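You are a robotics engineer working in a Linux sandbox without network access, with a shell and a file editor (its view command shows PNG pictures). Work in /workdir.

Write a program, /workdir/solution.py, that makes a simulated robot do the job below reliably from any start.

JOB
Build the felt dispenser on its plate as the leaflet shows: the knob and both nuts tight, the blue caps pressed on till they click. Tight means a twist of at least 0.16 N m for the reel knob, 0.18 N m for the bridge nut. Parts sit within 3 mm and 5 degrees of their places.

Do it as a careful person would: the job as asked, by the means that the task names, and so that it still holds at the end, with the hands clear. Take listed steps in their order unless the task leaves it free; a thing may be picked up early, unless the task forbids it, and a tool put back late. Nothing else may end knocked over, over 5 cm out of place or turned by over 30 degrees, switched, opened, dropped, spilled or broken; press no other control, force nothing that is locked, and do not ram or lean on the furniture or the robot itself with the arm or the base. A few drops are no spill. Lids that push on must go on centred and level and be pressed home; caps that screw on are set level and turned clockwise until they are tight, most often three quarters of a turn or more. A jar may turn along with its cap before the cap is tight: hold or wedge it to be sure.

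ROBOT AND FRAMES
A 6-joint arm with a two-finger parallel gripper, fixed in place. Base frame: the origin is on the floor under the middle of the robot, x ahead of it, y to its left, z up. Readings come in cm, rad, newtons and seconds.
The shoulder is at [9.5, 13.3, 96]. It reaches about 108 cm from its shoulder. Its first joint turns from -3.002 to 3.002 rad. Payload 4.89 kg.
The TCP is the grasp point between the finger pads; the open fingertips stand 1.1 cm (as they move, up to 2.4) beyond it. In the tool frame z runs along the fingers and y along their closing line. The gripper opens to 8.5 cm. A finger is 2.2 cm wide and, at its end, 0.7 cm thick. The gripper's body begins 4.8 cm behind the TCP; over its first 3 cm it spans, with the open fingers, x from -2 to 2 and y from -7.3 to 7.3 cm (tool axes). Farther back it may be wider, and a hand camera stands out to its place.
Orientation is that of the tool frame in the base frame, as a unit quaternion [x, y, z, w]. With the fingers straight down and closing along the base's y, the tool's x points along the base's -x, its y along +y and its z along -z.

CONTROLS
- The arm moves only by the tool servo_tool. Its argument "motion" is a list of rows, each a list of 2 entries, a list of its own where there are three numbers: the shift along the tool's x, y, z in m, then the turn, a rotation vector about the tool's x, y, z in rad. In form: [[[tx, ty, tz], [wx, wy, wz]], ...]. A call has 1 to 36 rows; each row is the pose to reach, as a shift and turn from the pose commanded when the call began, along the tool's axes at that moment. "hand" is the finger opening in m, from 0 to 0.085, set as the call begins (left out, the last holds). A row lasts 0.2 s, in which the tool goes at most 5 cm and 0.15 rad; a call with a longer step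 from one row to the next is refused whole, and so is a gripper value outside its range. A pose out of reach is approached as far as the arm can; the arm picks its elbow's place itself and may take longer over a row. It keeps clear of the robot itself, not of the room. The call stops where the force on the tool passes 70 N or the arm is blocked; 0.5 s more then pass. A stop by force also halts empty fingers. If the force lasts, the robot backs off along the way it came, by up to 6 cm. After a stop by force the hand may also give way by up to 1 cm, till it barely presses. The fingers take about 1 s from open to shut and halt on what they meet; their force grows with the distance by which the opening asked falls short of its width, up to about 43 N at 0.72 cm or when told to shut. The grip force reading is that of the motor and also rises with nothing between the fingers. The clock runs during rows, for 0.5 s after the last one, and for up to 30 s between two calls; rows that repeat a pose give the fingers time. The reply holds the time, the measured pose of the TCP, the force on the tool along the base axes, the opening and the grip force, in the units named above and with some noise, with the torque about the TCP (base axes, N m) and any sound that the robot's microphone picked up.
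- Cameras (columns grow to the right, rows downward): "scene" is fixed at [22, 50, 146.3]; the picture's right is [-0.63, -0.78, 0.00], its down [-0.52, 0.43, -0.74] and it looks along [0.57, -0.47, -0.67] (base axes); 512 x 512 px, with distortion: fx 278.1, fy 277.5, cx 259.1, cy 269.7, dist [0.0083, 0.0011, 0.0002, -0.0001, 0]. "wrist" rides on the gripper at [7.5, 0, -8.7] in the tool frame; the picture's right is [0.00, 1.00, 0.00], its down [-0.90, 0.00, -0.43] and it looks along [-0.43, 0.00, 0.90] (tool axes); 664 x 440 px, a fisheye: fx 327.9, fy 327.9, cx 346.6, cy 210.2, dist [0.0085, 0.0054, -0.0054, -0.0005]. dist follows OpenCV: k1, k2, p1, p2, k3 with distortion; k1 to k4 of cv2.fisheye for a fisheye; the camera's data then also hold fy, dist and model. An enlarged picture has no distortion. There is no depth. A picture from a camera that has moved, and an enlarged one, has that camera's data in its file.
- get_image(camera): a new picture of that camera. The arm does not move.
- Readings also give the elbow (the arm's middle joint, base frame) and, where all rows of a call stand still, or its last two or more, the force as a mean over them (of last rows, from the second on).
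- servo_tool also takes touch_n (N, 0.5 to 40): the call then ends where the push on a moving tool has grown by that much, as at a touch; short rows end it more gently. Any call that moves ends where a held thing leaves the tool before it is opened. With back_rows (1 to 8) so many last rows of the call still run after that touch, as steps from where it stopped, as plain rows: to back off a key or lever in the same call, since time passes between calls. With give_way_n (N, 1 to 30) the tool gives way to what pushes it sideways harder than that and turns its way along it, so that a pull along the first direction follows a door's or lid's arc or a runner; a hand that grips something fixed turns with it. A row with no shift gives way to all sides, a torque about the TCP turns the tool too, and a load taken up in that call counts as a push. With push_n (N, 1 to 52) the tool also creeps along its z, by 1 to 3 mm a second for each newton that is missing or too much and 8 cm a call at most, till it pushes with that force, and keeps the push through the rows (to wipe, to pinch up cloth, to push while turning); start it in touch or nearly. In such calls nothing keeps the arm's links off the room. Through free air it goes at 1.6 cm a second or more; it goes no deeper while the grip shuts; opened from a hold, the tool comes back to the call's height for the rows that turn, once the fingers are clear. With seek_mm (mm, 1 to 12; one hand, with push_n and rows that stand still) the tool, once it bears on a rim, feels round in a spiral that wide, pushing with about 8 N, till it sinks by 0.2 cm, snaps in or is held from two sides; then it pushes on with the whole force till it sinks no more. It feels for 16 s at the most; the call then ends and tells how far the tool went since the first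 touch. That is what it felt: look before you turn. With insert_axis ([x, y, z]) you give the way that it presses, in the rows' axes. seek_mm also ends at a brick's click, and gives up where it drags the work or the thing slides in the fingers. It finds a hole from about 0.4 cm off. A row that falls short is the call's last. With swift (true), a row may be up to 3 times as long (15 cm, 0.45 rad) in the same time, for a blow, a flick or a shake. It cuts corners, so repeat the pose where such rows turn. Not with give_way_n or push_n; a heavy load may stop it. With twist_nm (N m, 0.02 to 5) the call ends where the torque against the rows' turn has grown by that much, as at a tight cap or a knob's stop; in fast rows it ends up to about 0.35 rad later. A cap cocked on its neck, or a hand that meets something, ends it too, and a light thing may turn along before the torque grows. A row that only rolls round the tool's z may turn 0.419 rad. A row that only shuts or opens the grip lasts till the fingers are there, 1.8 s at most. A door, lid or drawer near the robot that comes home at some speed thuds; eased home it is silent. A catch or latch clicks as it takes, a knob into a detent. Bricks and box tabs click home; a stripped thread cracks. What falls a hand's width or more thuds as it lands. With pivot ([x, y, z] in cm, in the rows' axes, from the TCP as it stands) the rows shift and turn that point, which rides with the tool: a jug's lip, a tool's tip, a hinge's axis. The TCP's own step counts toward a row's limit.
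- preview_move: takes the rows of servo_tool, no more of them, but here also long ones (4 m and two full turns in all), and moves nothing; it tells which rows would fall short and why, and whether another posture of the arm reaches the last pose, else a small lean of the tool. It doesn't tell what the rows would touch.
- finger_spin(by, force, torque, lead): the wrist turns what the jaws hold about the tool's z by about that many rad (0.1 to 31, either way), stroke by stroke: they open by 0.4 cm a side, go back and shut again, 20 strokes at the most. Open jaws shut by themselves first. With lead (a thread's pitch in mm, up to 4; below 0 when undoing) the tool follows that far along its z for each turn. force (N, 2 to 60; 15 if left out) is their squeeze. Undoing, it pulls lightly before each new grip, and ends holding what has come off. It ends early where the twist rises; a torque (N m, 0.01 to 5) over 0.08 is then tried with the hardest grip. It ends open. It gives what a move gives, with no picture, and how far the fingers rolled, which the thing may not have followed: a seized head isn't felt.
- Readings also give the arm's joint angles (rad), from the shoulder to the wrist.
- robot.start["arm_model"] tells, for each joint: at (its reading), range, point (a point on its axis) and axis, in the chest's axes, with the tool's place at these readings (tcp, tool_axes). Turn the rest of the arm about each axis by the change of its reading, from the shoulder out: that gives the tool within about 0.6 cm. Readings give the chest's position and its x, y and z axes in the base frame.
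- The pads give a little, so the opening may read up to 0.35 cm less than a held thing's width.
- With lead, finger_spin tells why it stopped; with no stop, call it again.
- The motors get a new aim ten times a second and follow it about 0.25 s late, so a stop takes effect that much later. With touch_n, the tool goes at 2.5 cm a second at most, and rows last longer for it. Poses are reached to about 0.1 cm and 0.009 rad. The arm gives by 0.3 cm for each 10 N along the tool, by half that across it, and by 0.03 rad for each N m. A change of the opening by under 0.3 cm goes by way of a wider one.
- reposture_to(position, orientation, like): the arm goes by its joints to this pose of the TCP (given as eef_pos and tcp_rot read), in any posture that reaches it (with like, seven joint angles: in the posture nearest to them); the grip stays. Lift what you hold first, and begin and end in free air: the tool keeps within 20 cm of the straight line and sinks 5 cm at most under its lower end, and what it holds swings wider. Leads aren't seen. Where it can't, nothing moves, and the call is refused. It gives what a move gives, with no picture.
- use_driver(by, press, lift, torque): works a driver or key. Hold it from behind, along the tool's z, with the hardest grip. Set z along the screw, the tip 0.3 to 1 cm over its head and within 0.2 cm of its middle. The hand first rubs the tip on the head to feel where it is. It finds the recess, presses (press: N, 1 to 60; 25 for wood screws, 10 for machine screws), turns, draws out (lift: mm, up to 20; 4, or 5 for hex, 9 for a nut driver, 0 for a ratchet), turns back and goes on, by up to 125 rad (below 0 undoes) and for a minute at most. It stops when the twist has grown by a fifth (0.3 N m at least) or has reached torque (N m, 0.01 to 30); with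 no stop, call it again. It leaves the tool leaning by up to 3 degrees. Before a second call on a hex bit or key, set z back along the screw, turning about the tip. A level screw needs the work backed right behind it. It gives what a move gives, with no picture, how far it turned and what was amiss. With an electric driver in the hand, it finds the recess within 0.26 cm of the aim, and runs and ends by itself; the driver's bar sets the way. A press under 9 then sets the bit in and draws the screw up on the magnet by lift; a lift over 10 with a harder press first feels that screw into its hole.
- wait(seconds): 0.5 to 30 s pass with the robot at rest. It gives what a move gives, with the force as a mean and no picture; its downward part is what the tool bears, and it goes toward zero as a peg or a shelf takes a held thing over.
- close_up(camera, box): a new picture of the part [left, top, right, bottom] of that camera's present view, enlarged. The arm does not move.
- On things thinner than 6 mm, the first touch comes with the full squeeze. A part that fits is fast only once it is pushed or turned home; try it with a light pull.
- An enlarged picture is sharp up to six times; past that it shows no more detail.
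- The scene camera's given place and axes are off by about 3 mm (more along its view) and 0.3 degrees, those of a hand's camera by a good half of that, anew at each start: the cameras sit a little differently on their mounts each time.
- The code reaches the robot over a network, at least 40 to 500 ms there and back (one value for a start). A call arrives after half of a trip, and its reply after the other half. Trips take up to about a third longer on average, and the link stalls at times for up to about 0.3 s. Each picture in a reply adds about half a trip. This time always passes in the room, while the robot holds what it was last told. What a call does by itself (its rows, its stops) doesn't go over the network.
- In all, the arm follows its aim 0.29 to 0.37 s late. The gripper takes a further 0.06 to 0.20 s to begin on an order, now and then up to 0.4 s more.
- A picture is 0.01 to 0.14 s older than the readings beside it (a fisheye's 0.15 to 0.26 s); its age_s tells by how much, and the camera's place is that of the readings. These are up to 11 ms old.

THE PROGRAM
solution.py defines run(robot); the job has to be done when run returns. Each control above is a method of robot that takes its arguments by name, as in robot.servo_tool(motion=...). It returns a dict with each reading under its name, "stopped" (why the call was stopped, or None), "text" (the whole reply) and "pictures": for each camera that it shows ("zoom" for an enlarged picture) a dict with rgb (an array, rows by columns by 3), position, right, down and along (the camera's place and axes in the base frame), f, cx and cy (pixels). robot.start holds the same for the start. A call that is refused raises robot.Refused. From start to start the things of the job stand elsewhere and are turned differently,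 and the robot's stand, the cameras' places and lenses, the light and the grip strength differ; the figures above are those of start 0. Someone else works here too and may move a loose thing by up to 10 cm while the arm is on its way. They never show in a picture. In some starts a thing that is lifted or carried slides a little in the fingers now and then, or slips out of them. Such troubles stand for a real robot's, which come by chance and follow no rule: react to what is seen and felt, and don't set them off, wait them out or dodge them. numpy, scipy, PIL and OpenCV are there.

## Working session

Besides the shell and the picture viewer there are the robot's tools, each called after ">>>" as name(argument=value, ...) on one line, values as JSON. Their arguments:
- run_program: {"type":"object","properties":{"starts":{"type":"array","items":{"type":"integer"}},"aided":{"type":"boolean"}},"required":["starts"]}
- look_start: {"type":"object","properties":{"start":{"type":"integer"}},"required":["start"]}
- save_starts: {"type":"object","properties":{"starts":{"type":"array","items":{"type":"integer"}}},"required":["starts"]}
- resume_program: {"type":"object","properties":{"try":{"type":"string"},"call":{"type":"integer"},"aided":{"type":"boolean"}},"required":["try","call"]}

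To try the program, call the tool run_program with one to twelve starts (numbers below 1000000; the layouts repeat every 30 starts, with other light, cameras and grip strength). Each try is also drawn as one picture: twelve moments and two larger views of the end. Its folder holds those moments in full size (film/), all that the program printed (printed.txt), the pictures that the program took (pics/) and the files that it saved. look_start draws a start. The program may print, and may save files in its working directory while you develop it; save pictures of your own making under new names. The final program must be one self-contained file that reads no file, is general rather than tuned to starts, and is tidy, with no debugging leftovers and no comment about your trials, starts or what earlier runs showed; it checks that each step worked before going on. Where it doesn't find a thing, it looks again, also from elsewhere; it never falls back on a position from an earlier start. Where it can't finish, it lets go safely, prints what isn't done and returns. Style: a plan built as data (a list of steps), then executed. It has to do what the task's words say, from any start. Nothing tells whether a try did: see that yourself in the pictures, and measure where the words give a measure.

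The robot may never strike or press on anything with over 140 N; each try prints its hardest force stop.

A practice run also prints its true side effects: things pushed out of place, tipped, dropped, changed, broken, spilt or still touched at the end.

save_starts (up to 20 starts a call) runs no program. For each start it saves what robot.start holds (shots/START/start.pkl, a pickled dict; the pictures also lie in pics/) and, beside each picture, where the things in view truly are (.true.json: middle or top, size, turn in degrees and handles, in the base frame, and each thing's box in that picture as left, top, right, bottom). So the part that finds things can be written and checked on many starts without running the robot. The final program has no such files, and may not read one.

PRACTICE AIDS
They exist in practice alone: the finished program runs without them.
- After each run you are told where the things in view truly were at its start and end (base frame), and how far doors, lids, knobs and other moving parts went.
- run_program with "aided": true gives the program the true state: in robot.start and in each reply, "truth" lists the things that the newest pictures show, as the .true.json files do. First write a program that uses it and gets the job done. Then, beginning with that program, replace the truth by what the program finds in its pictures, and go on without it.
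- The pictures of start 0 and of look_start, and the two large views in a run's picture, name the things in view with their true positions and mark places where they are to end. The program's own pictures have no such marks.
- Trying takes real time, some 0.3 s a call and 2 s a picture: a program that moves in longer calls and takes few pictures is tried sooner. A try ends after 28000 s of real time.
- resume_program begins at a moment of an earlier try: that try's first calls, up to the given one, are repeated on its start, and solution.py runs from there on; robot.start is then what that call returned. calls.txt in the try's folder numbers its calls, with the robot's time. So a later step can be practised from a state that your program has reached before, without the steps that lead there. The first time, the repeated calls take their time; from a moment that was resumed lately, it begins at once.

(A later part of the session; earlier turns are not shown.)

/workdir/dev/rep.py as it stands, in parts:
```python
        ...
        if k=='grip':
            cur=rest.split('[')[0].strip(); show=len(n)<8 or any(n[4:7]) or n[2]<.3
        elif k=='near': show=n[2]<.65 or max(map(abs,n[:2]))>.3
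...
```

>>> run_program(starts=[58,88,32,33,35,36,37,38,40,41,42,47])

```text
start 58: the program ran to its end; ended at 673 s after 264 calls; force stops 0; side effects: none; picture: runs/021_start58/film.png
truly, at the start (base frame, cm): ratchet wheel middle [52.5, 32.3, 75.0], turned -96.0 degrees; pawl middle [69.8, 38.5, 75.4], turned -101.0 degrees; reel flange middle [62.1, 28.6, 75.3], turned -94.0 degrees; reel flange middle [77.6, 53.2, 75.3], turned -161.0 degrees; felt reel middle [61.2, 51.3, 75.1], turned -56.0 degrees; guide roller middle [51.8, -36.7, 75.5], turned 140.0 degrees; spacer middle [86.5, -22.6, 76.5], turned -157.0 degrees; guide roller middle [61.2, -27.3, 75.5], turned 64.0 degrees; spacer middle [49.7, -0.7, 76.5], turned 67.0 degrees; knurled roller middle [72.3, -16.4, 75.5], turned 37.0 degrees; pinch roller middle [80.9, -34.3, 75.5], turned -99.0 degrees; bridge bar middle [62.3, -46.4, 74.6], turned 64.0 degrees; reel knob middle [80.6, 3.3, 75.5], turned 42.0 degrees; bridge nut middle [60.2, -20.6, 75.0], turned -69.0 degrees; axle cap middle [71.3, -24.8, 74.8], turned -170.0 degrees; bridge nut middle [54.7, -28.3, 75.0], turned 152.0 degrees
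truly, at the end (base frame, cm): pawl middle [59.9, 9.7, 78.4], turned 72.0 degrees; reel flange middle [64.0, 13.5, 82.8], turned -124.0 degrees; reel flange middle [64.0, 13.5, 80.3], turned 159.0 degrees; guide roller middle [51.8, -36.7, 75.5], turned 140.0 degrees; spacer middle [76.4, -7.6, 75.9], turned -123.0 degrees; guide roller middle [61.2, -27.3, 75.5], turned 64.0 degrees; spacer middle [70.2, -0.5, 79.5], turned 67.0 degrees; knurled roller middle [65.7, -0.5, 80.4], turned 52.0 degrees; pinch roller middle [62.4, -0.5, 80.4], turned -74.0 degrees; bridge bar middle [62.3, -46.4, 74.6], turned 64.0 degrees; reel knob middle [64.0, 13.5, 85.6], turned 62.0 degrees; axle cap middle [73.1, -1.5, 74.8], turned -8.0 degrees; bridge nut middle [60.2, -20.6, 75.0], turned -69.0 degrees; bridge nut middle [54.7, -28.3, 75.0], turned 152.0 degrees; leaflet middle [95.1, 11.5, 87.3], turned -88.0 degrees
Stopped: the spacer could not be picked up. Not done: spacer (panel 9), bridge bar (panel 10), bridge nut (panel 11), bridge nut (panel 11), guide roller (panel 12), guide roller (panel 12), axle cap (panel 13), axle cap (panel 13)

start 88: the program ran to its end; ended at 1307 s after 384 calls; force stops 0; side effects: none; picture: runs/021_start88/film.png
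truly, at the start (base frame, cm): ratchet wheel middle [52.5, 32.3, 75.0], turned -96.0 degrees; pawl middle [69.8, 38.5, 75.4], turned -101.0 degrees; reel flange middle [62.1, 28.6, 75.3], turned -94.0 degrees; reel flange middle [77.6, 53.2, 75.3], turned -161.0 degrees; felt reel middle [61.2, 51.3, 75.1], turned -56.0 degrees; guide roller middle [51.8, -36.7, 75.5], turned 140.0 degrees; spacer middle [86.5, -22.6, 76.5], turned -157.0 degrees; guide roller middle [61.2, -27.3, 75.5], turned 64.0 degrees; spacer middle [49.7, -0.7, 76.5], turned 67.0 degrees; knurled roller middle [72.3, -16.4, 75.5], turned 37.0 degrees; pinch roller middle [80.9, -34.3, 75.5], turned -99.0 degrees; bridge bar middle [62.3, -46.4, 74.6], turned 64.0 degrees; reel knob middle [80.6, 3.3, 75.5], turned 42.0 degrees; bridge nut middle [60.2, -20.6, 75.0], turned -69.0 degrees; axle cap middle [71.3, -24.8, 74.8], turned -170.0 degrees; bridge nut middle [54.7, -28.3, 75.0], turned 152.0 degrees
truly, at the end (base frame, cm): pawl middle [59.9, 9.8, 78.4], turned 73.0 degrees; reel flange middle [64.0, 13.5, 82.8], turned -125.0 degrees; reel flange middle [64.0, 13.5, 80.3], turned 163.0 degrees; guide roller middle [62.0, -6.8, 80.4], turned 135.0 degrees; spacer middle [70.2, -0.5, 79.5], turned -148.0 degrees; guide roller middle [69.0, 5.6, 80.4], turned 44.0 degrees; spacer middle [57.8, -0.5, 79.5], turned 63.0 degrees; knurled roller middle [65.7, -0.5, 80.4], turned 55.0 degrees; pinch roller middle [62.4, -0.5, 80.4], turned -74.0 degrees; bridge bar middle [64.1, -0.4, 82.6], turned 90.0 degrees; reel knob middle [64.0, 13.5, 85.6], turned 59.0 degrees; axle cap middle [69.0, 5.5, 82.8], turned 11.0 degrees; bridge nut middle [57.8, -0.5, 84.2], turned -75.0 degrees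; axle cap middle [62.0, -6.8, 82.8], turned -155.0 degrees; bridge nut middle [70.2, -0.5, 84.2], turned -172.0 degrees; leaflet middle [95.1, 11.5, 87.3], turned -88.0 degrees
The felt dispenser is built.

start 32: the program ran to its end; ended at 1150 s after 354 calls; force stops 0; side effects: none; picture: runs/021_start32/film.png
truly, at the start (base frame, cm): ratchet wheel middle [42.1, 33.5, 75.0], turned -93.0 degrees; pawl middle [63.6, 33.2, 75.4], turned 177.0 degrees; reel flange middle [54.1, 27.7, 75.3], turned -95.0 degrees; reel flange middle [57.8, 42.4, 75.3], turned 90.0 degrees; felt reel middle [75.3, 41.5, 75.1], turned -16.0 degrees; guide roller middle [40.8, 1.7, 75.5], turned -63.0 degrees; spacer middle [52.5, -30.3, 76.5], turned -103.0 degrees; guide roller middle [66.8, -30.6, 75.5], turned -135.0 degrees; spacer middle [51.4, -36.9, 76.5], turned 78.0 degrees; knurled roller middle [54.6, -18.4, 75.5], turned 80.0 degrees; pinch roller middle [70.8, -20.8, 75.5], turned -143.0 degrees; bridge bar middle [67.5, -8.2, 74.6], turned -39.0 degrees; reel knob middle [65.7, 25.8, 75.5], turned 109.0 degrees; axle cap middle [43.8, -35.1, 74.8], turned 122.0 degrees; bridge nut middle [48.6, -25.8, 75.0], turned -162.0 degrees; axle cap middle [48.2, -18.4, 74.8], turned -27.0 degrees
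truly, at the end (base frame, cm): pawl middle [49.8, 9.7, 78.4], turned 73.0 degrees; reel flange middle [54.0, 13.5, 82.8], turned -115.0 degrees; reel flange middle [54.0, 13.5, 80.3], turned 61.0 degrees; guide roller middle [59.0, 5.5, 80.4], turned -113.0 degrees; spacer middle [47.8, -0.5, 79.5], turned -70.0 degrees; guide roller middle [52.0, -6.8, 80.4], turned -155.0 degrees; spacer middle [60.2, -0.5, 79.5], turned 118.0 degrees; knurled roller middle [55.6, -0.5, 80.4], turned 100.0 degrees; pinch roller middle [52.4, -0.5, 80.4], turned -128.0 degrees; bridge bar middle [54.1, -0.5, 82.6], turned 90.0 degrees; reel knob middle [54.0, 13.5, 85.6], turned 68.0 degrees; axle cap middle [52.0, -6.8, 82.8], turned 169.0 degrees; bridge nut middle [60.2, -0.5, 84.2], turned -157.0 degrees; axle cap middle [59.0, 5.5, 82.8], turned -3.0 degrees; bridge nut middle [47.8, -0.5, 84.2], turned -152.0 degrees; leaflet middle [89.8, 6.3, 87.3], turned -80.0 degrees
The felt dispenser is built.

start 33: the program ran to its end; ended at 1173 s after 315 calls; force stops 0; side effects: none; picture: runs/021_start33/film.png
truly, at the start (base frame, cm): ratchet wheel middle [89.2, 22.0, 75.0], turned -4.0 degrees; pawl middle [50.1, -6.0, 75.4], turned -92.0 degrees; reel flange middle [68.6, 17.8, 75.3], turned -89.0 degrees; reel flange middle [56.3, 33.4, 75.3], turned -2.0 degrees; felt reel middle [79.0, -9.1, 75.1], turned -139.0 degrees; guide roller middle [67.8, -44.4, 75.5], turned -147.0 degrees; spacer middle [55.3, -32.8, 76.5], turned -78.0 degrees; guide roller middle [77.0, -31.7, 75.5], turned -73.0 degrees; spacer middle [51.1, -53.1, 76.5], turned 158.0 degrees; knurled roller middle [50.5, -16.3, 75.5], turned -116.0 degrees; pinch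 roller middle [58.1, -46.0, 75.5], turned -89.0 degrees; bridge bar middle [79.1, -44.9, 74.6], turned -148.0 degrees; reel knob middle [73.6, 8.9, 75.5], turned 4.0 degrees; axle cap middle [62.3, -29.1, 74.8], turned -173.0 degrees; bridge nut middle [60.7, -36.9, 75.0], turned 120.0 degrees; axle cap middle [61.1, -50.5, 74.8], turned -72.0 degrees
truly, at the end (base frame, cm): pawl middle [59.8, -5.3, 78.4], turned 72.0 degrees; reel flange middle [64.0, -1.5, 80.3], turned -99.0 degrees; reel flange middle [64.0, -1.4, 82.8], turned -27.0 degrees; guide roller middle [62.0, -21.8, 80.4], turned -112.0 degrees; spacer middle [57.8, -15.5, 79.5], turned -48.0 degrees; guide roller middle [69.0, -9.4, 80.4], turned -98.0 degrees; spacer middle [70.3, -15.4, 79.5], turned -158.0 degrees; knurled roller middle [65.7, -15.5, 80.4], turned -96.0 degrees; pinch roller middle [62.4, -15.5, 80.4], turned -49.0 degrees; bridge bar middle [64.0, -15.5, 82.6], turned -90.0 degrees; reel knob middle [64.0, -1.5, 85.6], turned 1.0 degrees; axle cap middle [62.0, -21.8, 82.8], turned -138.0 degrees; bridge nut middle [57.8, -15.5, 84.2], turned 129.0 degrees; axle cap middle [69.0, -9.5, 82.8], turned -32.0 degrees; bridge nut middle [70.2, -15.5, 84.2], turned 93.0 degrees; leaflet middle [97.4, -14.7, 87.3], turned -96.0 degrees
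The felt dispenser is built.

start 35: the program ran to its end; ended at 1114 s after 322 calls; force stops 0; side effects: none; picture: runs/021_start35/film.png
truly, at the start (base frame, cm): ratchet wheel middle [48.9, 47.7, 75.0], turned 131.0 degrees; pawl middle [58.3, 51.1, 75.4], turned 72.0 degrees; reel flange middle [50.9, 28.7, 75.3], turned 81.0 degrees; reel flange middle [63.7, 37.6, 75.3], turned 172.0 degrees; felt reel middle [84.4, 39.9, 75.1], turned -15.0 degrees; guide roller middle [42.3, 17.7, 75.5], turned -137.0 degrees; spacer middle [45.1, -10.5, 76.5], turned -106.0 degrees; guide roller middle [55.9, -44.8, 75.5], turned -13.0 degrees; spacer middle [65.3, -29.8, 76.5], turned 76.0 degrees; knurled roller middle [50.1, -31.2, 75.5], turned -90.0 degrees; pinch roller middle [55.3, -17.0, 75.5], turned -39.0 degrees; bridge bar middle [79.5, -25.4, 74.6], turned -70.0 degrees; reel knob middle [65.6, 26.9, 75.5], turned 39.0 degrees; axle cap middle [46.1, -38.3, 74.8], turned 68.0 degrees; bridge nut middle [63.5, -34.6, 75.0], turned 91.0 degrees; axle cap middle [45.1, -15.3, 74.8], turned -94.0 degrees
truly, at the end (base frame, cm): pawl middle [54.8, 9.8, 78.4], turned 73.0 degrees; reel flange middle [59.0, 13.5, 82.8], turned 56.0 degrees; reel flange middle [59.0, 13.5, 80.3], turned 146.0 degrees; felt reel middle [59.0, 13.4, 80.4], turned -35.0 degrees; guide roller middle [57.0, -6.8, 80.4], turned -158.0 degrees; spacer middle [52.8, -0.5, 79.5], turned -86.0 degrees; guide roller middle [64.0, 5.6, 80.4], turned -38.0 degrees; spacer middle [65.2, -0.5, 79.5], turned 106.0 degrees; knurled roller middle [60.6, -0.4, 80.4], turned -55.0 degrees; pinch roller middle [57.4, -0.5, 80.4], turned -19.0 degrees; bridge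 bar middle [59.0, -0.5, 82.6], turned -90.0 degrees; reel knob middle [59.0, 13.5, 85.6], turned 15.0 degrees; axle cap middle [64.0, 5.5, 82.8], turned 112.0 degrees; bridge nut middle [52.8, -0.5, 84.2], turned 103.0 degrees; axle cap middle [57.0, -6.8, 82.8], turned -69.0 degrees; bridge nut middle [65.2, -0.5, 84.2], turned 55.0 degrees
The felt dispenser is built.

start 36: the program ran to its end; ended at 1017 s after 332 calls; force stops 0; side effects: none; picture: runs/021_start36/film.png
truly, at the start (base frame, cm): ratchet wheel middle [85.8, 18.3, 75.0], turned 83.0 degrees; pawl middle [78.4, 21.6, 75.4], turned 123.0 degrees; reel flange middle [81.7, 36.0, 75.3], turned -56.0 degrees; reel flange middle [59.0, 37.2, 75.3], turned -59.0 degrees; felt reel middle [82.3, 0.7, 75.1], turned -65.0 degrees; guide roller middle [60.5, -49.2, 75.5], turned 26.0 degrees; spacer middle [54.8, -4.6, 76.5], turned -178.0 degrees; guide roller middle [74.9, -40.0, 75.5], turned -126.0 degrees; spacer middle [75.0, -26.1, 76.5], turned 77.0 degrees; knurled roller middle [87.8, -33.9, 75.5], turned 136.0 degrees; pinch roller middle [86.4, -23.3, 75.5], turned 62.0 degrees; bridge bar middle [68.6, -19.2, 74.6], turned -97.0 degrees; reel knob middle [85.1, 26.1, 75.5], turned -111.0 degrees; axle cap middle [57.3, -17.8, 74.8], turned 109.0 degrees; bridge nut middle [65.5, -33.5, 75.0], turned 10.0 degrees; axle cap middle [68.7, -41.4, 74.8], turned 16.0 degrees
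truly, at the end (base frame, cm): pawl middle [64.8, 4.7, 78.4], turned 72.0 degrees; reel flange middle [69.0, 8.5, 82.8], turned -86.0 degrees; reel flange middle [69.0, 8.5, 80.3], turned -94.0 degrees; guide roller middle [67.0, -11.7, 80.4], turned 61.0 degrees; spacer middle [75.2, -5.5, 79.5], turned -178.0 degrees; guide roller middle [74.0, 0.5, 80.4], turned -141.0 degrees; spacer middle [62.8, -5.4, 79.5], turned 92.0 degrees; knurled roller middle [70.7, -5.5, 80.4], turned 158.0 degrees; pinch roller middle [67.4, -5.4, 80.4], turned 77.0 degrees; bridge bar middle [68.9, -5.4, 82.6], turned -90.0 degrees; reel knob middle [69.0, 8.5, 85.6], turned -121.0 degrees; axle cap middle [74.0, 0.5, 82.8], turned 119.0 degrees; bridge nut middle [62.8, -5.5, 84.2], turned 11.0 degrees; axle cap middle [67.0, -11.8, 82.8], turned 46.0 degrees; bridge nut middle [75.2, -5.5, 84.2], turned -106.0 degrees; leaflet middle [101.9, -1.3, 87.3], turned -88.0 degrees
The felt dispenser is built.

start 37: the program ran to its end; ended at 1045 s after 314 calls; force stops 0; side effects: none; picture: runs/021_start37/film.png
truly, at the start (base frame, cm): ratchet wheel middle [56.8, 27.6, 75.0], turned -12.0 degrees; pawl middle [62.3, 43.6, 75.4], turned 144.0 degrees; reel flange middle [74.6, 25.6, 75.3], turned -110.0 degrees; reel flange middle [69.7, 53.8, 75.3], turned 86.0 degrees; felt reel middle [83.5, 44.1, 75.1], turned 82.0 degrees; guide roller middle [56.8, -17.5, 75.5], turned -85.0 degrees; spacer middle [79.8, 4.1, 76.5], turned 148.0 degrees; guide roller middle [51.9, 6.1, 75.5], turned -90.0 degrees; spacer middle [77.8, -30.7, 76.5], turned 112.0 degrees; knurled roller middle [50.3, -32.7, 75.5], turned 161.0 degrees; pinch roller middle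 [66.2, -32.4, 75.5], turned -111.0 degrees; bridge bar middle [64.5, -20.7, 74.6], turned 11.0 degrees; reel knob middle [80.1, 9.5, 75.5], turned -25.0 degrees; axle cap middle [78.8, -14.5, 74.8], turned 153.0 degrees; bridge nut middle [72.1, -16.2, 75.0], turned 10.0 degrees; axle cap middle [74.6, -12.1, 74.8], turned -179.0 degrees
truly, at the end (base frame, cm): pawl middle [59.8, 9.7, 78.4], turned 72.0 degrees; reel flange middle [64.0, 13.5, 82.8], turned -135.0 degrees; reel flange middle [64.0, 13.5, 80.3], turned 46.0 degrees; felt reel middle [63.9, 13.5, 80.4], turned 52.0 degrees; guide roller middle [69.0, 5.5, 80.4], turned -116.0 degrees; spacer middle [57.8, -0.4, 79.5], turned 138.0 degrees; guide roller middle [62.0, -6.8, 80.4], turned -140.0 degrees; spacer middle [70.2, -0.5, 79.5], turned 126.0 degrees; knurled roller middle [65.7, -0.5, 80.4], turned -165.0 degrees; pinch roller middle [62.4, -0.4, 80.4], turned -86.0 degrees; bridge bar middle [64.1, -0.4, 82.6], turned 90.0 degrees; reel knob middle [64.0, 13.5, 85.6], turned -51.0 degrees; axle cap middle [62.0, -6.8, 82.8], turned 160.0 degrees; bridge nut middle [57.8, -0.5, 84.2], turned 11.0 degrees; axle cap middle [69.0, 5.5, 82.8], turned -139.0 degrees; bridge nut middle [70.2, -0.5, 84.2], turned 24.0 degrees
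The felt dispenser is built.

start 38: the program ran to its end; ended at 1148 s after 316 calls; force stops 0; side effects: none; picture: runs/021_start38/film.png
truly, at the start (base frame, cm): ratchet wheel middle [56.2, 38.4, 75.0], turned -94.0 degrees; pawl middle [39.6, 4.2, 75.4], turned -77.0 degrees; reel flange middle [72.5, 23.9, 75.3], turned 136.0 degrees; reel flange middle [56.2, 16.1, 75.3], turned 169.0 degrees; felt reel middle [44.6, 20.7, 75.1], turned -21.0 degrees; guide roller middle [46.8, -50.0, 75.5], turned -75.0 degrees; spacer middle [40.9, -5.7, 76.5], turned 66.0 degrees; guide roller middle [59.0, -26.1, 75.5], turned 34.0 degrees; spacer middle [65.1, -52.5, 76.5], turned -130.0 degrees; knurled roller middle [40.5, -11.5, 75.5], turned 112.0 degrees; pinch roller middle [57.1, -40.4, 75.5], turned 38.0 degrees; bridge bar middle [70.3, -38.1, 74.6], turned 6.0 degrees; reel knob middle [71.3, 6.2, 75.5], turned 150.0 degrees; axle cap middle [70.3, -21.1, 74.8], turned 115.0 degrees; bridge nut middle [65.5, -26.2, 75.0], turned -124.0 degrees; axle cap middle [58.5, -60.1, 74.8], turned -8.0 degrees
truly, at the end (base frame, cm): pawl middle [49.9, -5.3, 78.4], turned 72.0 degrees; reel flange middle [54.0, -1.5, 82.8], turned 111.0 degrees; reel flange middle [54.0, -1.5, 80.3], turned 149.0 degrees; felt reel middle [54.0, -1.5, 80.4], turned -52.0 degrees; guide roller middle [59.0, -9.5, 80.4], turned -79.0 degrees; spacer middle [47.8, -15.5, 79.5], turned 76.0 degrees; guide roller middle [52.0, -21.8, 80.4], turned -96.0 degrees; spacer middle [60.1, -15.5, 79.5], turned -89.0 degrees; knurled roller middle [55.7, -15.5, 80.4], turned 152.0 degrees; pinch roller middle [52.4, -15.5, 80.4], turned 73.0 degrees;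 bridge bar middle [53.9, -15.5, 82.6], turned 90.0 degrees; reel knob middle [54.0, -1.5, 85.6], turned -177.0 degrees; axle cap middle [59.0, -9.5, 82.8], turned 119.0 degrees; bridge nut middle [60.2, -15.5, 84.2], turned -103.0 degrees; axle cap middle [52.0, -21.8, 82.8], turned 49.0 degrees; bridge nut middle [47.8, -15.5, 84.2], turned 95.0 degrees
The felt dispenser is built.

start 40: the program ran to its end; ended at 1082 s after 324 calls; force stops 0; side effects: none; picture: runs/021_start40/film.png
truly, at the start (base frame, cm): ratchet wheel middle [0.6, 80.9, 75.0], turned 23.0 degrees; pawl middle [15.0, 66.4, 75.4], turned -43.0 degrees; reel flange middle [29.5, 74.4, 75.3], turned -47.0 degrees; reel flange middle [15.8, 77.4, 75.3], turned 49.0 degrees; felt reel middle [33.6, 92.6, 75.1], turned -18.0 degrees; guide roller middle [70.0, 38.8, 75.5], turned -123.0 degrees; spacer middle [74.5, 33.7, 76.5], turned -101.0 degrees; guide roller middle [40.6, 35.5, 75.5], turned -90.0 degrees; spacer middle [61.0, 43.6, 76.5], turned -145.0 degrees; knurled roller middle [52.2, 59.9, 75.5], turned -109.0 degrees; pinch roller middle [55.5, 39.1, 75.5], turned -92.0 degrees; bridge bar middle [76.8, 47.0, 74.6], turned -82.0 degrees; axle cap middle [54.3, 32.4, 74.8], turned -28.0 degrees; bridge nut middle [55.3, 26.5, 75.0], turned -152.0 degrees; bridge nut middle [64.1, 18.6, 75.0], turned 178.0 degrees
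truly, at the end (base frame, cm): pawl middle [35.5, 56.3, 78.4], turned 117.0 degrees; reel flange middle [35.7, 61.9, 80.3], turned -72.0 degrees; reel flange middle [35.7, 61.9, 82.8], turned 13.0 degrees; guide roller middle [44.9, 59.8, 80.4], turned -153.0 degrees; spacer middle [50.0, 56.3, 79.5], turned -81.0 degrees; guide roller middle [48.7, 46.1, 80.4], turned -130.0 degrees; spacer middle [41.2, 47.6, 79.5], turned -136.0 degrees; knurled roller middle [46.8, 53.2, 80.4], turned -109.0 degrees; pinch roller middle [44.4, 50.8, 80.4], turned -60.0 degrees; bridge bar middle [45.6, 52.0, 82.6], turned -45.0 degrees; reel knob middle [35.7, 61.9, 85.6], turned -72.0 degrees; axle cap middle [48.6, 46.1, 82.8], turned -13.0 degrees; bridge nut middle [41.2, 47.6, 84.2], turned -148.0 degrees; axle cap middle [44.9, 59.8, 82.8], turned 18.0 degrees; bridge nut middle [50.0, 56.4, 84.2], turned -171.0 degrees; leaflet middle [64.3, 79.1, 87.3], turned -38.0 degrees
The felt dispenser is built.

start 41: the program ran to its end; ended at 1080 s after 311 calls; force stops 0; side effects: none; picture: runs/021_start41/film.png
truly, at the start (base frame, cm): ratchet wheel middle [60.6, 33.1, 75.0], turned 165.0 degrees; pawl middle [51.4, 25.3, 75.4], turned -17.0 degrees; reel flange middle [66.6, 17.1, 75.3], turned -160.0 degrees; reel flange middle [48.7, 15.4, 75.3], turned -13.0 degrees; felt reel middle [78.5, 17.2, 75.1], turned 87.0 degrees; guide roller middle [70.7, -5.5, 75.5], turned -18.0 degrees; spacer middle [49.5, -14.6, 76.5], turned 74.0 degrees; guide roller middle [75.8, -45.3, 75.5], turned 154.0 degrees; spacer middle [63.0, -23.7, 76.5], turned 90.0 degrees; knurled roller middle [45.4, -2.4, 75.5], turned 22.0 degrees; pinch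 roller middle [59.9, -34.9, 75.5], turned -168.0 degrees; bridge bar middle [52.3, -31.2, 74.6], turned 9.0 degrees; reel knob middle [74.3, 6.3, 75.5], turned -1.0 degrees; axle cap middle [63.2, -29.4, 74.8], turned -169.0 degrees; bridge nut middle [45.9, -42.4, 75.0], turned -107.0 degrees; axle cap middle [54.8, -44.1, 74.8], turned 3.0 degrees
truly, at the end (base frame, cm): pawl middle [54.8, -0.3, 78.4], turned 73.0 degrees; reel flange middle [59.0, 3.5, 82.8], turned -180.0 degrees; reel flange middle [59.0, 3.5, 80.3], turned -33.0 degrees; guide roller middle [64.0, -4.5, 80.4], turned -73.0 degrees; spacer middle [52.8, -10.5, 79.5], turned 70.0 degrees; guide roller middle [57.0, -16.7, 80.4], turned -176.0 degrees; spacer middle [65.2, -10.5, 79.5], turned 105.0 degrees; knurled roller middle [60.6, -10.5, 80.4], turned 27.0 degrees; pinch roller middle [57.3, -10.5, 80.4], turned -138.0 degrees; bridge bar middle [58.9, -10.5, 82.6], turned 90.0 degrees; reel knob middle [59.0, 3.5, 85.6], turned 2.0 degrees; axle cap middle [64.0, -4.5, 82.8], turned -150.0 degrees; bridge nut middle [52.8, -10.5, 84.2], turned -87.0 degrees; axle cap middle [57.0, -16.8, 82.8], turned 38.0 degrees; bridge nut middle [65.2, -10.5, 84.2], turned -63.0 degrees; leaflet middle [91.2, -13.1, 87.3], turned -91.0 degrees
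The felt dispenser is built.

start 42: the program ran to its end; ended at 1156 s after 336 calls; force stops 0; side effects: none; picture: runs/021_start42/film.png
truly, at the start (base frame, cm): ratchet wheel middle [42.3, 32.2, 75.0], turned -128.0 degrees; pawl middle [52.3, 45.9, 75.4], turned 67.0 degrees; reel flange middle [43.5, 20.0, 75.3], turned 28.0 degrees; reel flange middle [66.3, 37.3, 75.3], turned 10.0 degrees; felt reel middle [61.4, 23.9, 75.1], turned -30.0 degrees; guide roller middle [49.4, -25.6, 75.5], turned -32.0 degrees; spacer middle [42.2, -6.8, 76.5], turned 142.0 degrees; guide roller middle [41.5, -21.5, 75.5], turned -42.0 degrees; spacer middle [46.7, -17.3, 76.5], turned -79.0 degrees; knurled roller middle [60.6, -31.1, 75.5], turned 119.0 degrees; pinch roller middle [58.2, -42.0, 75.5], turned 171.0 degrees; bridge bar middle [64.7, -20.4, 74.6], turned -85.0 degrees; reel knob middle [79.9, 27.4, 75.5], turned 176.0 degrees; axle cap middle [41.5, -32.1, 74.8], turned -30.0 degrees; bridge nut middle [67.6, 3.9, 75.0], turned -144.0 degrees; axle cap middle [42.4, -28.2, 74.8], turned -168.0 degrees
truly, at the end (base frame, cm): pawl middle [49.9, 4.7, 78.4], turned 73.0 degrees; reel flange middle [54.0, 8.5, 80.3], turned 8.0 degrees; reel flange middle [54.0, 8.5, 82.8], turned -20.0 degrees; guide roller middle [52.0, -11.8, 80.4], turned -47.0 degrees; spacer middle [47.8, -5.4, 79.5], turned 156.0 degrees; guide roller middle [59.0, 0.5, 80.4], turned -61.0 degrees; spacer middle [60.2, -5.5, 79.5], turned -19.0 degrees; knurled roller middle [55.6, -5.5, 80.4], turned 144.0 degrees; pinch roller middle [52.3, -5.5, 80.4], turned -154.0 degrees; bridge bar middle [53.9, -5.5, 82.6], turned -90.0 degrees; reel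 knob middle [54.0, 8.5, 85.6], turned 129.0 degrees; axle cap middle [52.0, -11.8, 82.8], turned 16.0 degrees; bridge nut middle [60.2, -5.5, 84.2], turned -171.0 degrees; axle cap middle [59.0, 0.5, 82.8], turned -109.0 degrees; bridge nut middle [47.8, -5.5, 84.2], turned -123.0 degrees; leaflet middle [85.0, 0.3, 87.3], turned -86.0 degrees
The felt dispenser is built.

start 47: the program ran to its end; ended at 1035 s after 322 calls; force stops 0; side effects: none; picture: runs/021_start47/film.png
truly, at the start (base frame, cm): ratchet wheel middle [85.4, 39.6, 75.0], turned 171.0 degrees; pawl middle [62.4, 53.7, 75.4], turned 132.0 degrees; reel flange middle [67.1, 36.3, 75.3], turned -23.0 degrees; reel flange middle [53.9, 35.3, 75.3], turned 93.0 degrees; felt reel middle [77.6, 55.2, 75.1], turned 69.0 degrees; guide roller middle [49.2, 15.8, 75.5], turned -100.0 degrees; spacer middle [80.2, 19.3, 76.5], turned -54.0 degrees; guide roller middle [52.7, -32.5, 75.5], turned -153.0 degrees; spacer middle [75.6, 8.6, 76.5], turned 94.0 degrees; knurled roller middle [70.7, -26.9, 75.5], turned 32.0 degrees; pinch roller middle [58.3, -27.4, 75.5], turned -159.0 degrees; bridge bar middle [58.4, -14.3, 74.6], turned -42.0 degrees; reel knob middle [57.0, 44.0, 75.5], turned -137.0 degrees; axle cap middle [82.1, -18.4, 74.8], turned -24.0 degrees; bridge nut middle [77.8, -29.8, 75.0], turned -153.0 degrees; axle cap middle [55.4, -38.4, 74.8], turned 152.0 degrees
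truly, at the end (base frame, cm): pawl middle [59.8, 14.7, 78.4], turned 73.0 degrees; reel flange middle [64.0, 18.5, 80.3], turned -58.0 degrees; reel flange middle [64.0, 18.5, 82.8], turned 58.0 degrees; guide roller middle [62.0, -1.8, 80.4], turned -161.0 degrees; spacer middle [57.8, 4.5, 79.5], turned -75.0 degrees; guide roller middle [69.0, 10.6, 80.4], turned -168.0 degrees; spacer middle [70.2, 4.6, 79.5], turned 89.0 degrees; knurled roller middle [65.7, 4.5, 80.4], turned 53.0 degrees; pinch roller middle [62.4, 4.5, 80.4], turned -133.0 degrees; bridge bar middle [64.1, 4.5, 82.6], turned -90.0 degrees; reel knob middle [64.0, 18.5, 85.6], turned -177.0 degrees; axle cap middle [69.0, 10.5, 82.8], turned -10.0 degrees; bridge nut middle [57.8, 4.5, 84.2], turned -148.0 degrees; axle cap middle [62.0, -1.8, 82.8], turned -176.0 degrees; bridge nut middle [70.2, 4.5, 84.2], turned -151.0 degrees; leaflet middle [99.0, 6.3, 87.3], turned -95.0 degrees
The felt dispenser is built.
```

```bash
cd /workdir && sed -i "s/show=len(n)<8 or any(n\[4:7\]) or n\[2\]<.3/show=len(n)<9 or any(n[5:8]) or n[2]<.3/" dev/rep.py && python3 dev/rep.py 021 150 | cut -c1-210; tail -40 runs/021_start58/dbg.txt | cut -c1-220
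```

```text
== 021_start32
   [69 129s] reel flange | held  [0.03 0.03 0.38] [-0.7  0.1  0. ] 0.97 2.35
   [184 508s] spacer | check  [ 0.02 -0.02 -0.11] -0.0 0.6
   [187 513s] bridge bar | grip  bridge bar [13.2 13.5] 0.45 [ 2.4   4.03  0.   -3.    0.    1.2   0.  ]
   [193 529s] bridge bar | held  [-0.03  0.03  0.32] [-0.5  3.5 -0.1] 1.0 2.4
   [193 529s] bridge bar | aside  [-28.9   0.5  -2.4] 0.06 tilt 0.01
   [311 1065s] axle cap | ~  {} stopped in row 12: the held thing left the tool; the commanded pose is now the measured one
   [311 1065s] axle cap | LOST  at [22.1 -5.4  7.6] 0.0 stopped in row 12: the held thing left the tool; the commanded pose is now the measured one
   [314 1069s] axle cap | check  [-0.01  0.15  1.08] 0.0 0.16
   [316 1073s] axle cap | check  [0.13 0.06 1.26] 0.0 0.19
   [318 1078s] axle cap | check  [-0.12  0.07  1.27] 0.0 0.2
   [324 1090s] axle cap | examined  axle cap [28.7 -9.7 -2.1] 0.73 -> [28.7 -9.7 -2.1] tilt 1.57 0.74
   [328 1101s] axle cap | examined  axle cap [28.7 -9.7 -2.1] 2.0 -> [28.7 -9.7 -2.1] tilt 1.57 0.72
   [328 1101s] axle cap | grip  axle cap [28.7 -9.7] 0.6 [1.8  5.82 0.6  0.   0.   1.2  1.  ] TILT 1.6
   [333 1113s] axle cap | ~  {}  | out of reach, approached as far as the arm can: row 3 (row 3: the arm would meet the robot's body; short by 0.4 cm and 0.0 rad)
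   [333 1113s] axle cap | aside  [27.4 -7.6 -2.2] -0.97 tilt 0.01
== 021_start33
   [162 523s] spacer | near  [0.03 0.04] 0.62
== 021_start35
   [71 144s] reel flange | down  [-0.02 -0.05  4.93] [-2.1  1.5 -1.7] True
   [72 160s] reel flange | seek  [-0.18 -0.03 -0.03] [ 0.5 -0.1  0.7] stopped in row 10: it sank and bears again, or is held from two sides; the commanded pose is now the measured on
   [89 193s] felt reel | down  [ 0.1  -0.06  2.24] [ 0.3 -0.6  1. ] True
   [90 199s] felt reel | seek  [-0.1  -0.14 -0.02] [-0.7  1.1  1.7] stopped in row 10: it sank and bears again, or is held from two sides; the commanded pose is now the measured on
   [106 226s] reel flange | down  [0.01 0.02 2.42] [-1.1  0.7  2.1] True
   [107 230s] reel flange | seek  [-0.09  0.02 -0.08] [ 0.5 -0.5  1.2] stopped in row 10: it sank and bears again, or is held from two sides; the commanded pose is now the measured on
   [189 552s] spacer | check  [ 0.07  0.03 -0.08] -0.0 0.59
   [258 989s] guide roller | near  [ 0.26 -0.12] 0.01
   [270 1014s] guide roller | down  [-0.15  0.19  3.1 ] [ 0.1 -0.6  1.3] True
   [271 1019s] guide roller | seek  [0.02 0.04 0.01] [0.1 0.4 0.7] stopped in row 10: it sank and bears again, or is held from two sides; the commanded pose is now the measured one | th
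== 021_start36
   [144 403s] knurled roller | near  [ 0.25 -0.02] 0.0
   [147 406s] knurled roller | grip  knurled roller [32.1 25.7] 0.3 [3.   5.93 0.24 0.   0.   1.2  0.  ]
   [153 416s] knurled roller | aside  [26.4 16.6 -1.5] 0.23 tilt 0.00
   [205 504s] bridge bar | grip  bridge bar [19.3 -0.4] 0.55 [2.4  6.17 0.   1.5  0.   1.2  0.  ]
== 021_start37
   [92 165s] felt reel | down  [-0.12 -0.07  2.2 ] [-0.6  0.5  1.9] True
   [93 170s] felt reel | seek  [-0.02 -0.01 -0.06] [ 0.1 -0.2  0.3] stopped in row 10: it sank and bears again, or is held from two sides; the commanded pose is now the measured on
== 021_start38
   [89 194s] felt reel | down  [-0.02  0.15  2.25] [-0.4  0.7 -0.6] True
   [90 200s] felt reel | seek  [-0.02  0.01 -0.05] [0.4 0.5 0.4] stopped in row 10: it sank and bears again, or is held from two sides; the commanded pose is now the measured one |
   [120 259s] reel knob | held  [-0.01 -0.03  0.38] [ 0. -1.  1.] 0.87 3.21
   [300 1115s] axle cap | near  [-0.06  0.15] 0.0
== 021_start40
   [79 149s] felt reel | grip  felt reel [-31.7  20.3] 0.3 [5.8  1.22 0.24 0.   0.   1.2  0.  ]
   [85 160s] felt reel | aside  [-22.5   9.5  -1.9] 0.24 tilt 0.00
   [148 436s] pinch roller | near  [-0.15 -0.1 ] 0.0
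   [207 551s] spacer | check  [ 0.02 -0.   -0.08] -0.0 0.59
== 021_start41
   [87 174s] felt reel | down  [0.04 0.04 2.21] [-0.5 -0.9  1.8] True
   [88 178s] felt reel | seek  [ 0.04  0.06 -0.02] [-0.4 -0.3  1.1] stopped in row 10: it sank and bears again, or is held from two sides; the commanded pose is now the measured on
   [176 506s] spacer | grip  spacer [ 9.6 -9.5] 0.43 [1.8 0.  0.  0.  0.8 1.2 0. ]
== 021_start42
   [114 226s] reel knob | grip  reel knob [-27.4  26. ] 0.31 [3.3  5.15 0.12 0.   0.   1.2  0.  ]
   [120 239s] reel knob | aside  [-30.   25.2  -1.5] 0.12 tilt 0.00
   [128 254s] reel knob | near  [ 0.05 -0.02] 0.0
   [226 620s] bridge bar | down  [ 0.03 -0.03  1.2 ] [ 1.2 -0.1  0.5] True
   [227 627s] bridge bar | seek  [-0.07 -0.04 -0.02] [ 0.2  0.6 -0.3] stopped in row 10: it sank and bears again, or is held from two sides; the commanded pose is now the measured on
== 021_start47
   [90 160s] felt reel | down  [-0.02 -0.12  2.28] [ 0.9 -0.7  2.7] True
   [91 164s] felt reel | seek  [ 0.02 -0.12  0.  ] [0.4 1.3 1.1] stopped in row 10: it sank and bears again, or is held from two sides; the commanded pose is now the measured one |
   [143 410s] pinch roller | down  [0.05 0.01 3.64] [-1.2 -0.5 -0.3] True
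   [144 415s] pinch roller | seek  [ 0.05 -0.01 -0.  ] [-0.4 -0.5 -0.3] stopped in row 10: it sank and bears again, or is held from two sides; the commanded pose is now the measured on
   [190 492s] spacer | down  [-0.01 -0.05  2.76] [-0.9  2.8 -0.3] True
   [191 504s] spacer | seek  [-0.12  0.07 -0.02] [ 0.2 -0.3  0.2] stopped in row 10: it sank and bears again, or is held from two sides; the commanded pose is now the measured on
   [204 524s] bridge bar | held  [-0.02  0.02  0.34] [-0.5 -0.  -0.3] 1.0 2.39
   [208 529s] bridge bar | down  [-0.04 -0.08  1.14] [-0.9  0.6  0.2] True
   [209 533s] bridge bar | seek  [ 0.09  0.01 -0.08] [0.4 0.4 0. ] stopped in row 10: it sank and bears again, or is held from two sides; the commanded pose is now the measured one |
== 021_start58
   [38 64s] ratchet wheel | held  [ 0.03 -0.02  0.49] [-0.1  0.4 -0. ] 0.83 2.56
   [163 442s] spacer | ~  {} stopped in row 16: the held thing left the tool; the commanded pose is now the measured one
   [163 442s] spacer | LOST  at [ 7.8  8.1 16.7] 0.0 stopped in row 16: the held thing left the tool; the commanded pose is now the measured one
   [165 443s] spacer | check  [0.01 0.17 1.39] 0.0 0.26
   [167 447s] spacer | check  [0.24 0.09 1.09] 0.0 0.3
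   [169 452s] spacer | check  [0.24 0.09 1.09] 0.0 0.3
   [175 469s] spacer | examined  spacer [12.6 12.4 -2.1] 0.57 -> [12.6 12.3 -1.1] tilt 1.13 0.78
   [179 481s] spacer | examined  spacer [12.6 12.3 -1.1] 2.0 -> [12.3 12.5 -1.8] tilt 1.45 0.35
   [192 507s] spacer | lost  spacer
   [199 519s] spacer | examined  spacer [-14.2   6.5  -2.1] 0.44 -> [-13.2   5.7  -0.6] tilt 0.74 0.15
   [203 531s] spacer | examined  spacer [-13.3   5.3   0.9] 0.43 -> [-11.8   2.1   0. ] tilt 1.23 0.29
   [207 542s] spacer | examined  spacer [-14.1  -5.9  -2.1] 0.43 -> [-12.9  -6.1   0.7] tilt 1.49 0.18
   [227 582s] spacer | examined  spacer [ 55.8 -20.1  -2.1] 0.74 -> [ 56.2 -20.6  -1.4] tilt 1.25 0.18
   [231 594s] spacer | examined  spacer [12.6 12.5 -2.1] 0.61 -> [12.5 12.4 -1.6] tilt 1.35 0.47
   [235 606s] spacer | examined  spacer [24.7 -4.4 -0.5] 0.47 -> [26.4 -4.2  0.4] tilt 0.63 0.29
   [239 616s] spacer | examined  spacer [11.7  6.7  0.9] 0.45 -> [9.3 7.1 1.2] tilt 1.44 0.3
   [243 626s] spacer | examined  spacer [11.8  8.2 -2.1] 0.44 -> [12.5 12.1 -1.4] tilt 1.26 0.39
   [247 635s] spacer | examined  spacer [-65.4  29.1  -2.1] 0.44 -> [-64.9  24.3  -1.3] tilt 1.23 0.46
   [251 646s] spacer | examined  spacer [-11.9  -2.6  -2.1] 0.44 -> [-11.8  -2.7   0.2] tilt 1.31 0.29
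   [255 655s] spacer | examined  spacer [-11.8   6.8   0.9] 0.44 -> [-13.5   6.2  -1.1] tilt 1.14 0.2
   [259 661s] spacer | examined  spacer [-0.   8.2 -2.1] 0.42 -> [ 2.6  8.2 -2.1] tilt 1.56 0.27
   [263 670s] spacer | examined  spacer [11.8 -2.2  0.9] 0.42 -> [11.9 -2.9  2.4] tilt 1.54 0.21
   [263 670s] spacer | grip  spacer [12.5 12.4] -9 None TILT 1.3
   [263 670s] spacer | Unfinished  the spacer could not be picked up
== 021_start88
   [67 146s] reel flange | missed  [ 0.03  0.07 -0.03]
   [71 152s] reel flange | grip  reel flange [-45.3  20.5] 0.35 [2.4  0.52 0.12 0.   0.   1.2  0.  ]
   [77 164s] reel flange | aside  [-38.4  13.2  -1.7] 0.12 tilt 0.00
   [228 648s] bridge nut | ~  {} stopped in row 12: the held thing left the tool; the commanded pose is now the measured one
   [228 648s] bridge nut | LOST  at [17.4  0.3  8.7] 0.01 stopped in row 12: the held thing left the tool; the commanded pose is now the measured one
   [231 653s] bridge nut | check  [-0.   -0.06 -0.06] 0.0 0.14
   [233 657s] bridge nut | check  [-0.05  0.07  0.07] 0.0 0.18
   [235 663s] bridge nut | check  [ 0.12 -0.06  0.13] -0.0 0.22
   [241 678s] bridge nut | examined  bridge nut [28.7 -9.5 -2. ] 0.94 -> [28.7 -9.6 -1.9] tilt 3.10 0.71
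   [245 690s] bridge nut | examined  bridge nut [28.7 -9.6 -1.9] 2.0 -> [28.7 -9.6 -1.9] tilt 3.09 0.72
   [245 690s] bridge nut | grip  bridge nut [28.7 -9.6] 0.57 [ 2.6   0.7  -0.97  0.    0.    1.2   1.  ] TILT 3.1
   [247 696s] bridge nut | near  [0.03 0.06] 0.43
   [251 704s] bridge nut | aside  [37.3  4.5 -1.7] 0.6 tilt 1.60
   [259 725s] bridge nut | examined  bridge nut [37.3  4.5 -1.7] 2.0 -> [37.2  4.4 -1.7] tilt 1.58 0.64
   [259 725s] bridge nut | grip  bridge nut [37.2  4.4] 0.56 [ 2.6   0.74 -0.97  0.    0.    1.2   1.  ] TILT 1.6
   [265 740s] bridge nut | aside  [37.4  8.5 -2. ] 0.6 tilt 0.01
   [343 1219s] axle cap | grip  axle cap [6.5 9.1] -0.33 [ 1.8   0.   -0.24  0.5   0.    1.2   0.  ]
   [348 1237s] axle cap | aside  [ 5.7 15.6 -2.2] -0.24 tilt 0.01
[152 424s]  down [ 0.02  0.01 -0.02] [-0.4 -0.6  0.7] False
[152 424s]  done True
[155 426s]  check [-0.01  0.02  0.02] -0.0 0.68
[155 426s] --- step 8
[158 431s] grip spacer [27.6 22.5] 0.6 [1.8  6.02 0.   0.   0.   1.2  0.  ] 
[160 434s]  near [ 0.03 -0.05] 0.7
[162 438s]  closed 1.77 25.9 [ 0.05 -0.01  2.65] [-0.5 -0.5  0. ]
[163 442s]       ~ {} stopped in row 16: the held thing left the tool; the commanded pose is now the measured one
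[163 442s]  LOST at [ 7.8  8.1 16.7] 0.0 stopped in row 16: the held thing left the tool; the commanded pose is now the measured one
[165 443s]  check [0.01 0.17 1.39] 0.0 0.26
[167 447s]  check [0.24 0.09 1.09] 0.0 0.3
[169 452s]  check [0.24 0.09 1.09] 0.0 0.3
[175 469s]  examined spacer [12.6 12.4 -2.1] 0.57 -> [12.6 12.3 -1.1] tilt 1.13 0.78
[179 481s]  examined spacer [12.6 12.3 -1.1] 2.0 -> [12.3 12.5 -1.8] tilt 1.45 0.35
[181 486s] grip spacer [  5.7 -14.4] 0.6 [1.8 0.  0.  0.  0.  1.2 0. ] 
[183 488s]  near [ 0.04 -0.02] 0.76
[185 493s]  closed 1.8 25.9 [ 0.   -0.    2.76] [ 0.1 -0.7  0.1]
[187 497s]    held [ 0.03 -0.02  0.04] [-0.2  0.4  0. ] 0.76 1.8
[188 499s]  hover 0.03 [-0.05 -0.    0.05]
[189 504s]  down [ 0.   -0.    0.02] [-0.5  0.   0.7] False
[189 504s]  done True
[192 507s]  check [-0.02  0.06 -0.05] 0.0 0.71
[192 507s] --- step 9
[192 507s] lost spacer
[199 519s]  examined spacer [-14.2   6.5  -2.1] 0.44 -> [-13.2   5.7  -0.6] tilt 0.74 0.15
[203 531s]  examined spacer [-13.3   5.3   0.9] 0.43 -> [-11.8   2.1   0. ] tilt 1.23 0.29
[207 542s]  examined spacer [-14.1  -5.9  -2.1] 0.43 -> [-12.9  -6.1   0.7] tilt 1.49 0.18
[227 582s]  examined spacer [ 55.8 -20.1  -2.1] 0.74 -> [ 56.2 -20.6  -1.4] tilt 1.25 0.18
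[231 594s]  examined spacer [12.6 12.5 -2.1] 0.61 -> [12.5 12.4 -1.6] tilt 1.35 0.47
[235 606s]  examined spacer [24.7 -4.4 -0.5] 0.47 -> [26.4 -4.2  0.4] tilt 0.63 0.29
[239 616s]  examined spacer [11.7  6.7  0.9] 0.45 -> [9.3 7.1 1.2] tilt 1.44 0.3
[243 626s]  examined spacer [11.8  8.2 -2.1] 0.44 -> [12.5 12.1 -1.4] tilt 1.26 0.39
[247 635s]  examined spacer [-65.4  29.1  -2.1] 0.44 -> [-64.9  24.3  -1.3] tilt 1.23 0.46
[251 646s]  examined spacer [-11.9  -2.6  -2.1] 0.44 -> [-11.8  -2.7   0.2] tilt 1.31 0.29
[255 655s]  examined spacer [-11.8   6.8   0.9] 0.44 -> [-13.5   6.2  -1.1] tilt 1.14 0.2
[259 661s]  examined spacer [-0.   8.2 -2.1] 0.42 -> [ 2.6  8.2 -2.1] tilt 1.56 0.27
[263 670s]  examined spacer [11.8 -2.2  0.9] 0.42 -> [11.9 -2.9  2.4] tilt 1.54 0.21
[263 670s] grip spacer [12.5 12.4] -9 None TILT 1.3
[263 670s] Unfinished the spacer could not be picked up
[264 673s] cpu 48 wall 590
```

```bash
cd /workdir && cat dev/show.py; grep -n "close_up\|get_image" runs/021_start58/calls.txt | sed -n '1,200p' | awk '{print $1}' | tr '\n' ' ' | cut -c1-100; python3 dev/show.py 2 600 021_start58:173,175,177,179
```

```text
import sys
exec(open('/workdir/dev/lib.py').read())
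# show.py cols size run:call,call ...
show([(a.split(':')[0],int(c)) for a in sys.argv[3:] for c in a.split(':')[1].split(',')],int(sys.argv[1]),int(sys.argv[2]),True)
2:2 4:4 6:6 8:8 10:10 12:12 14:14 16:16 18:18 20:20 22:22 24:24 26:26 28:28 30:30 32:32 34:34 38:38 
```

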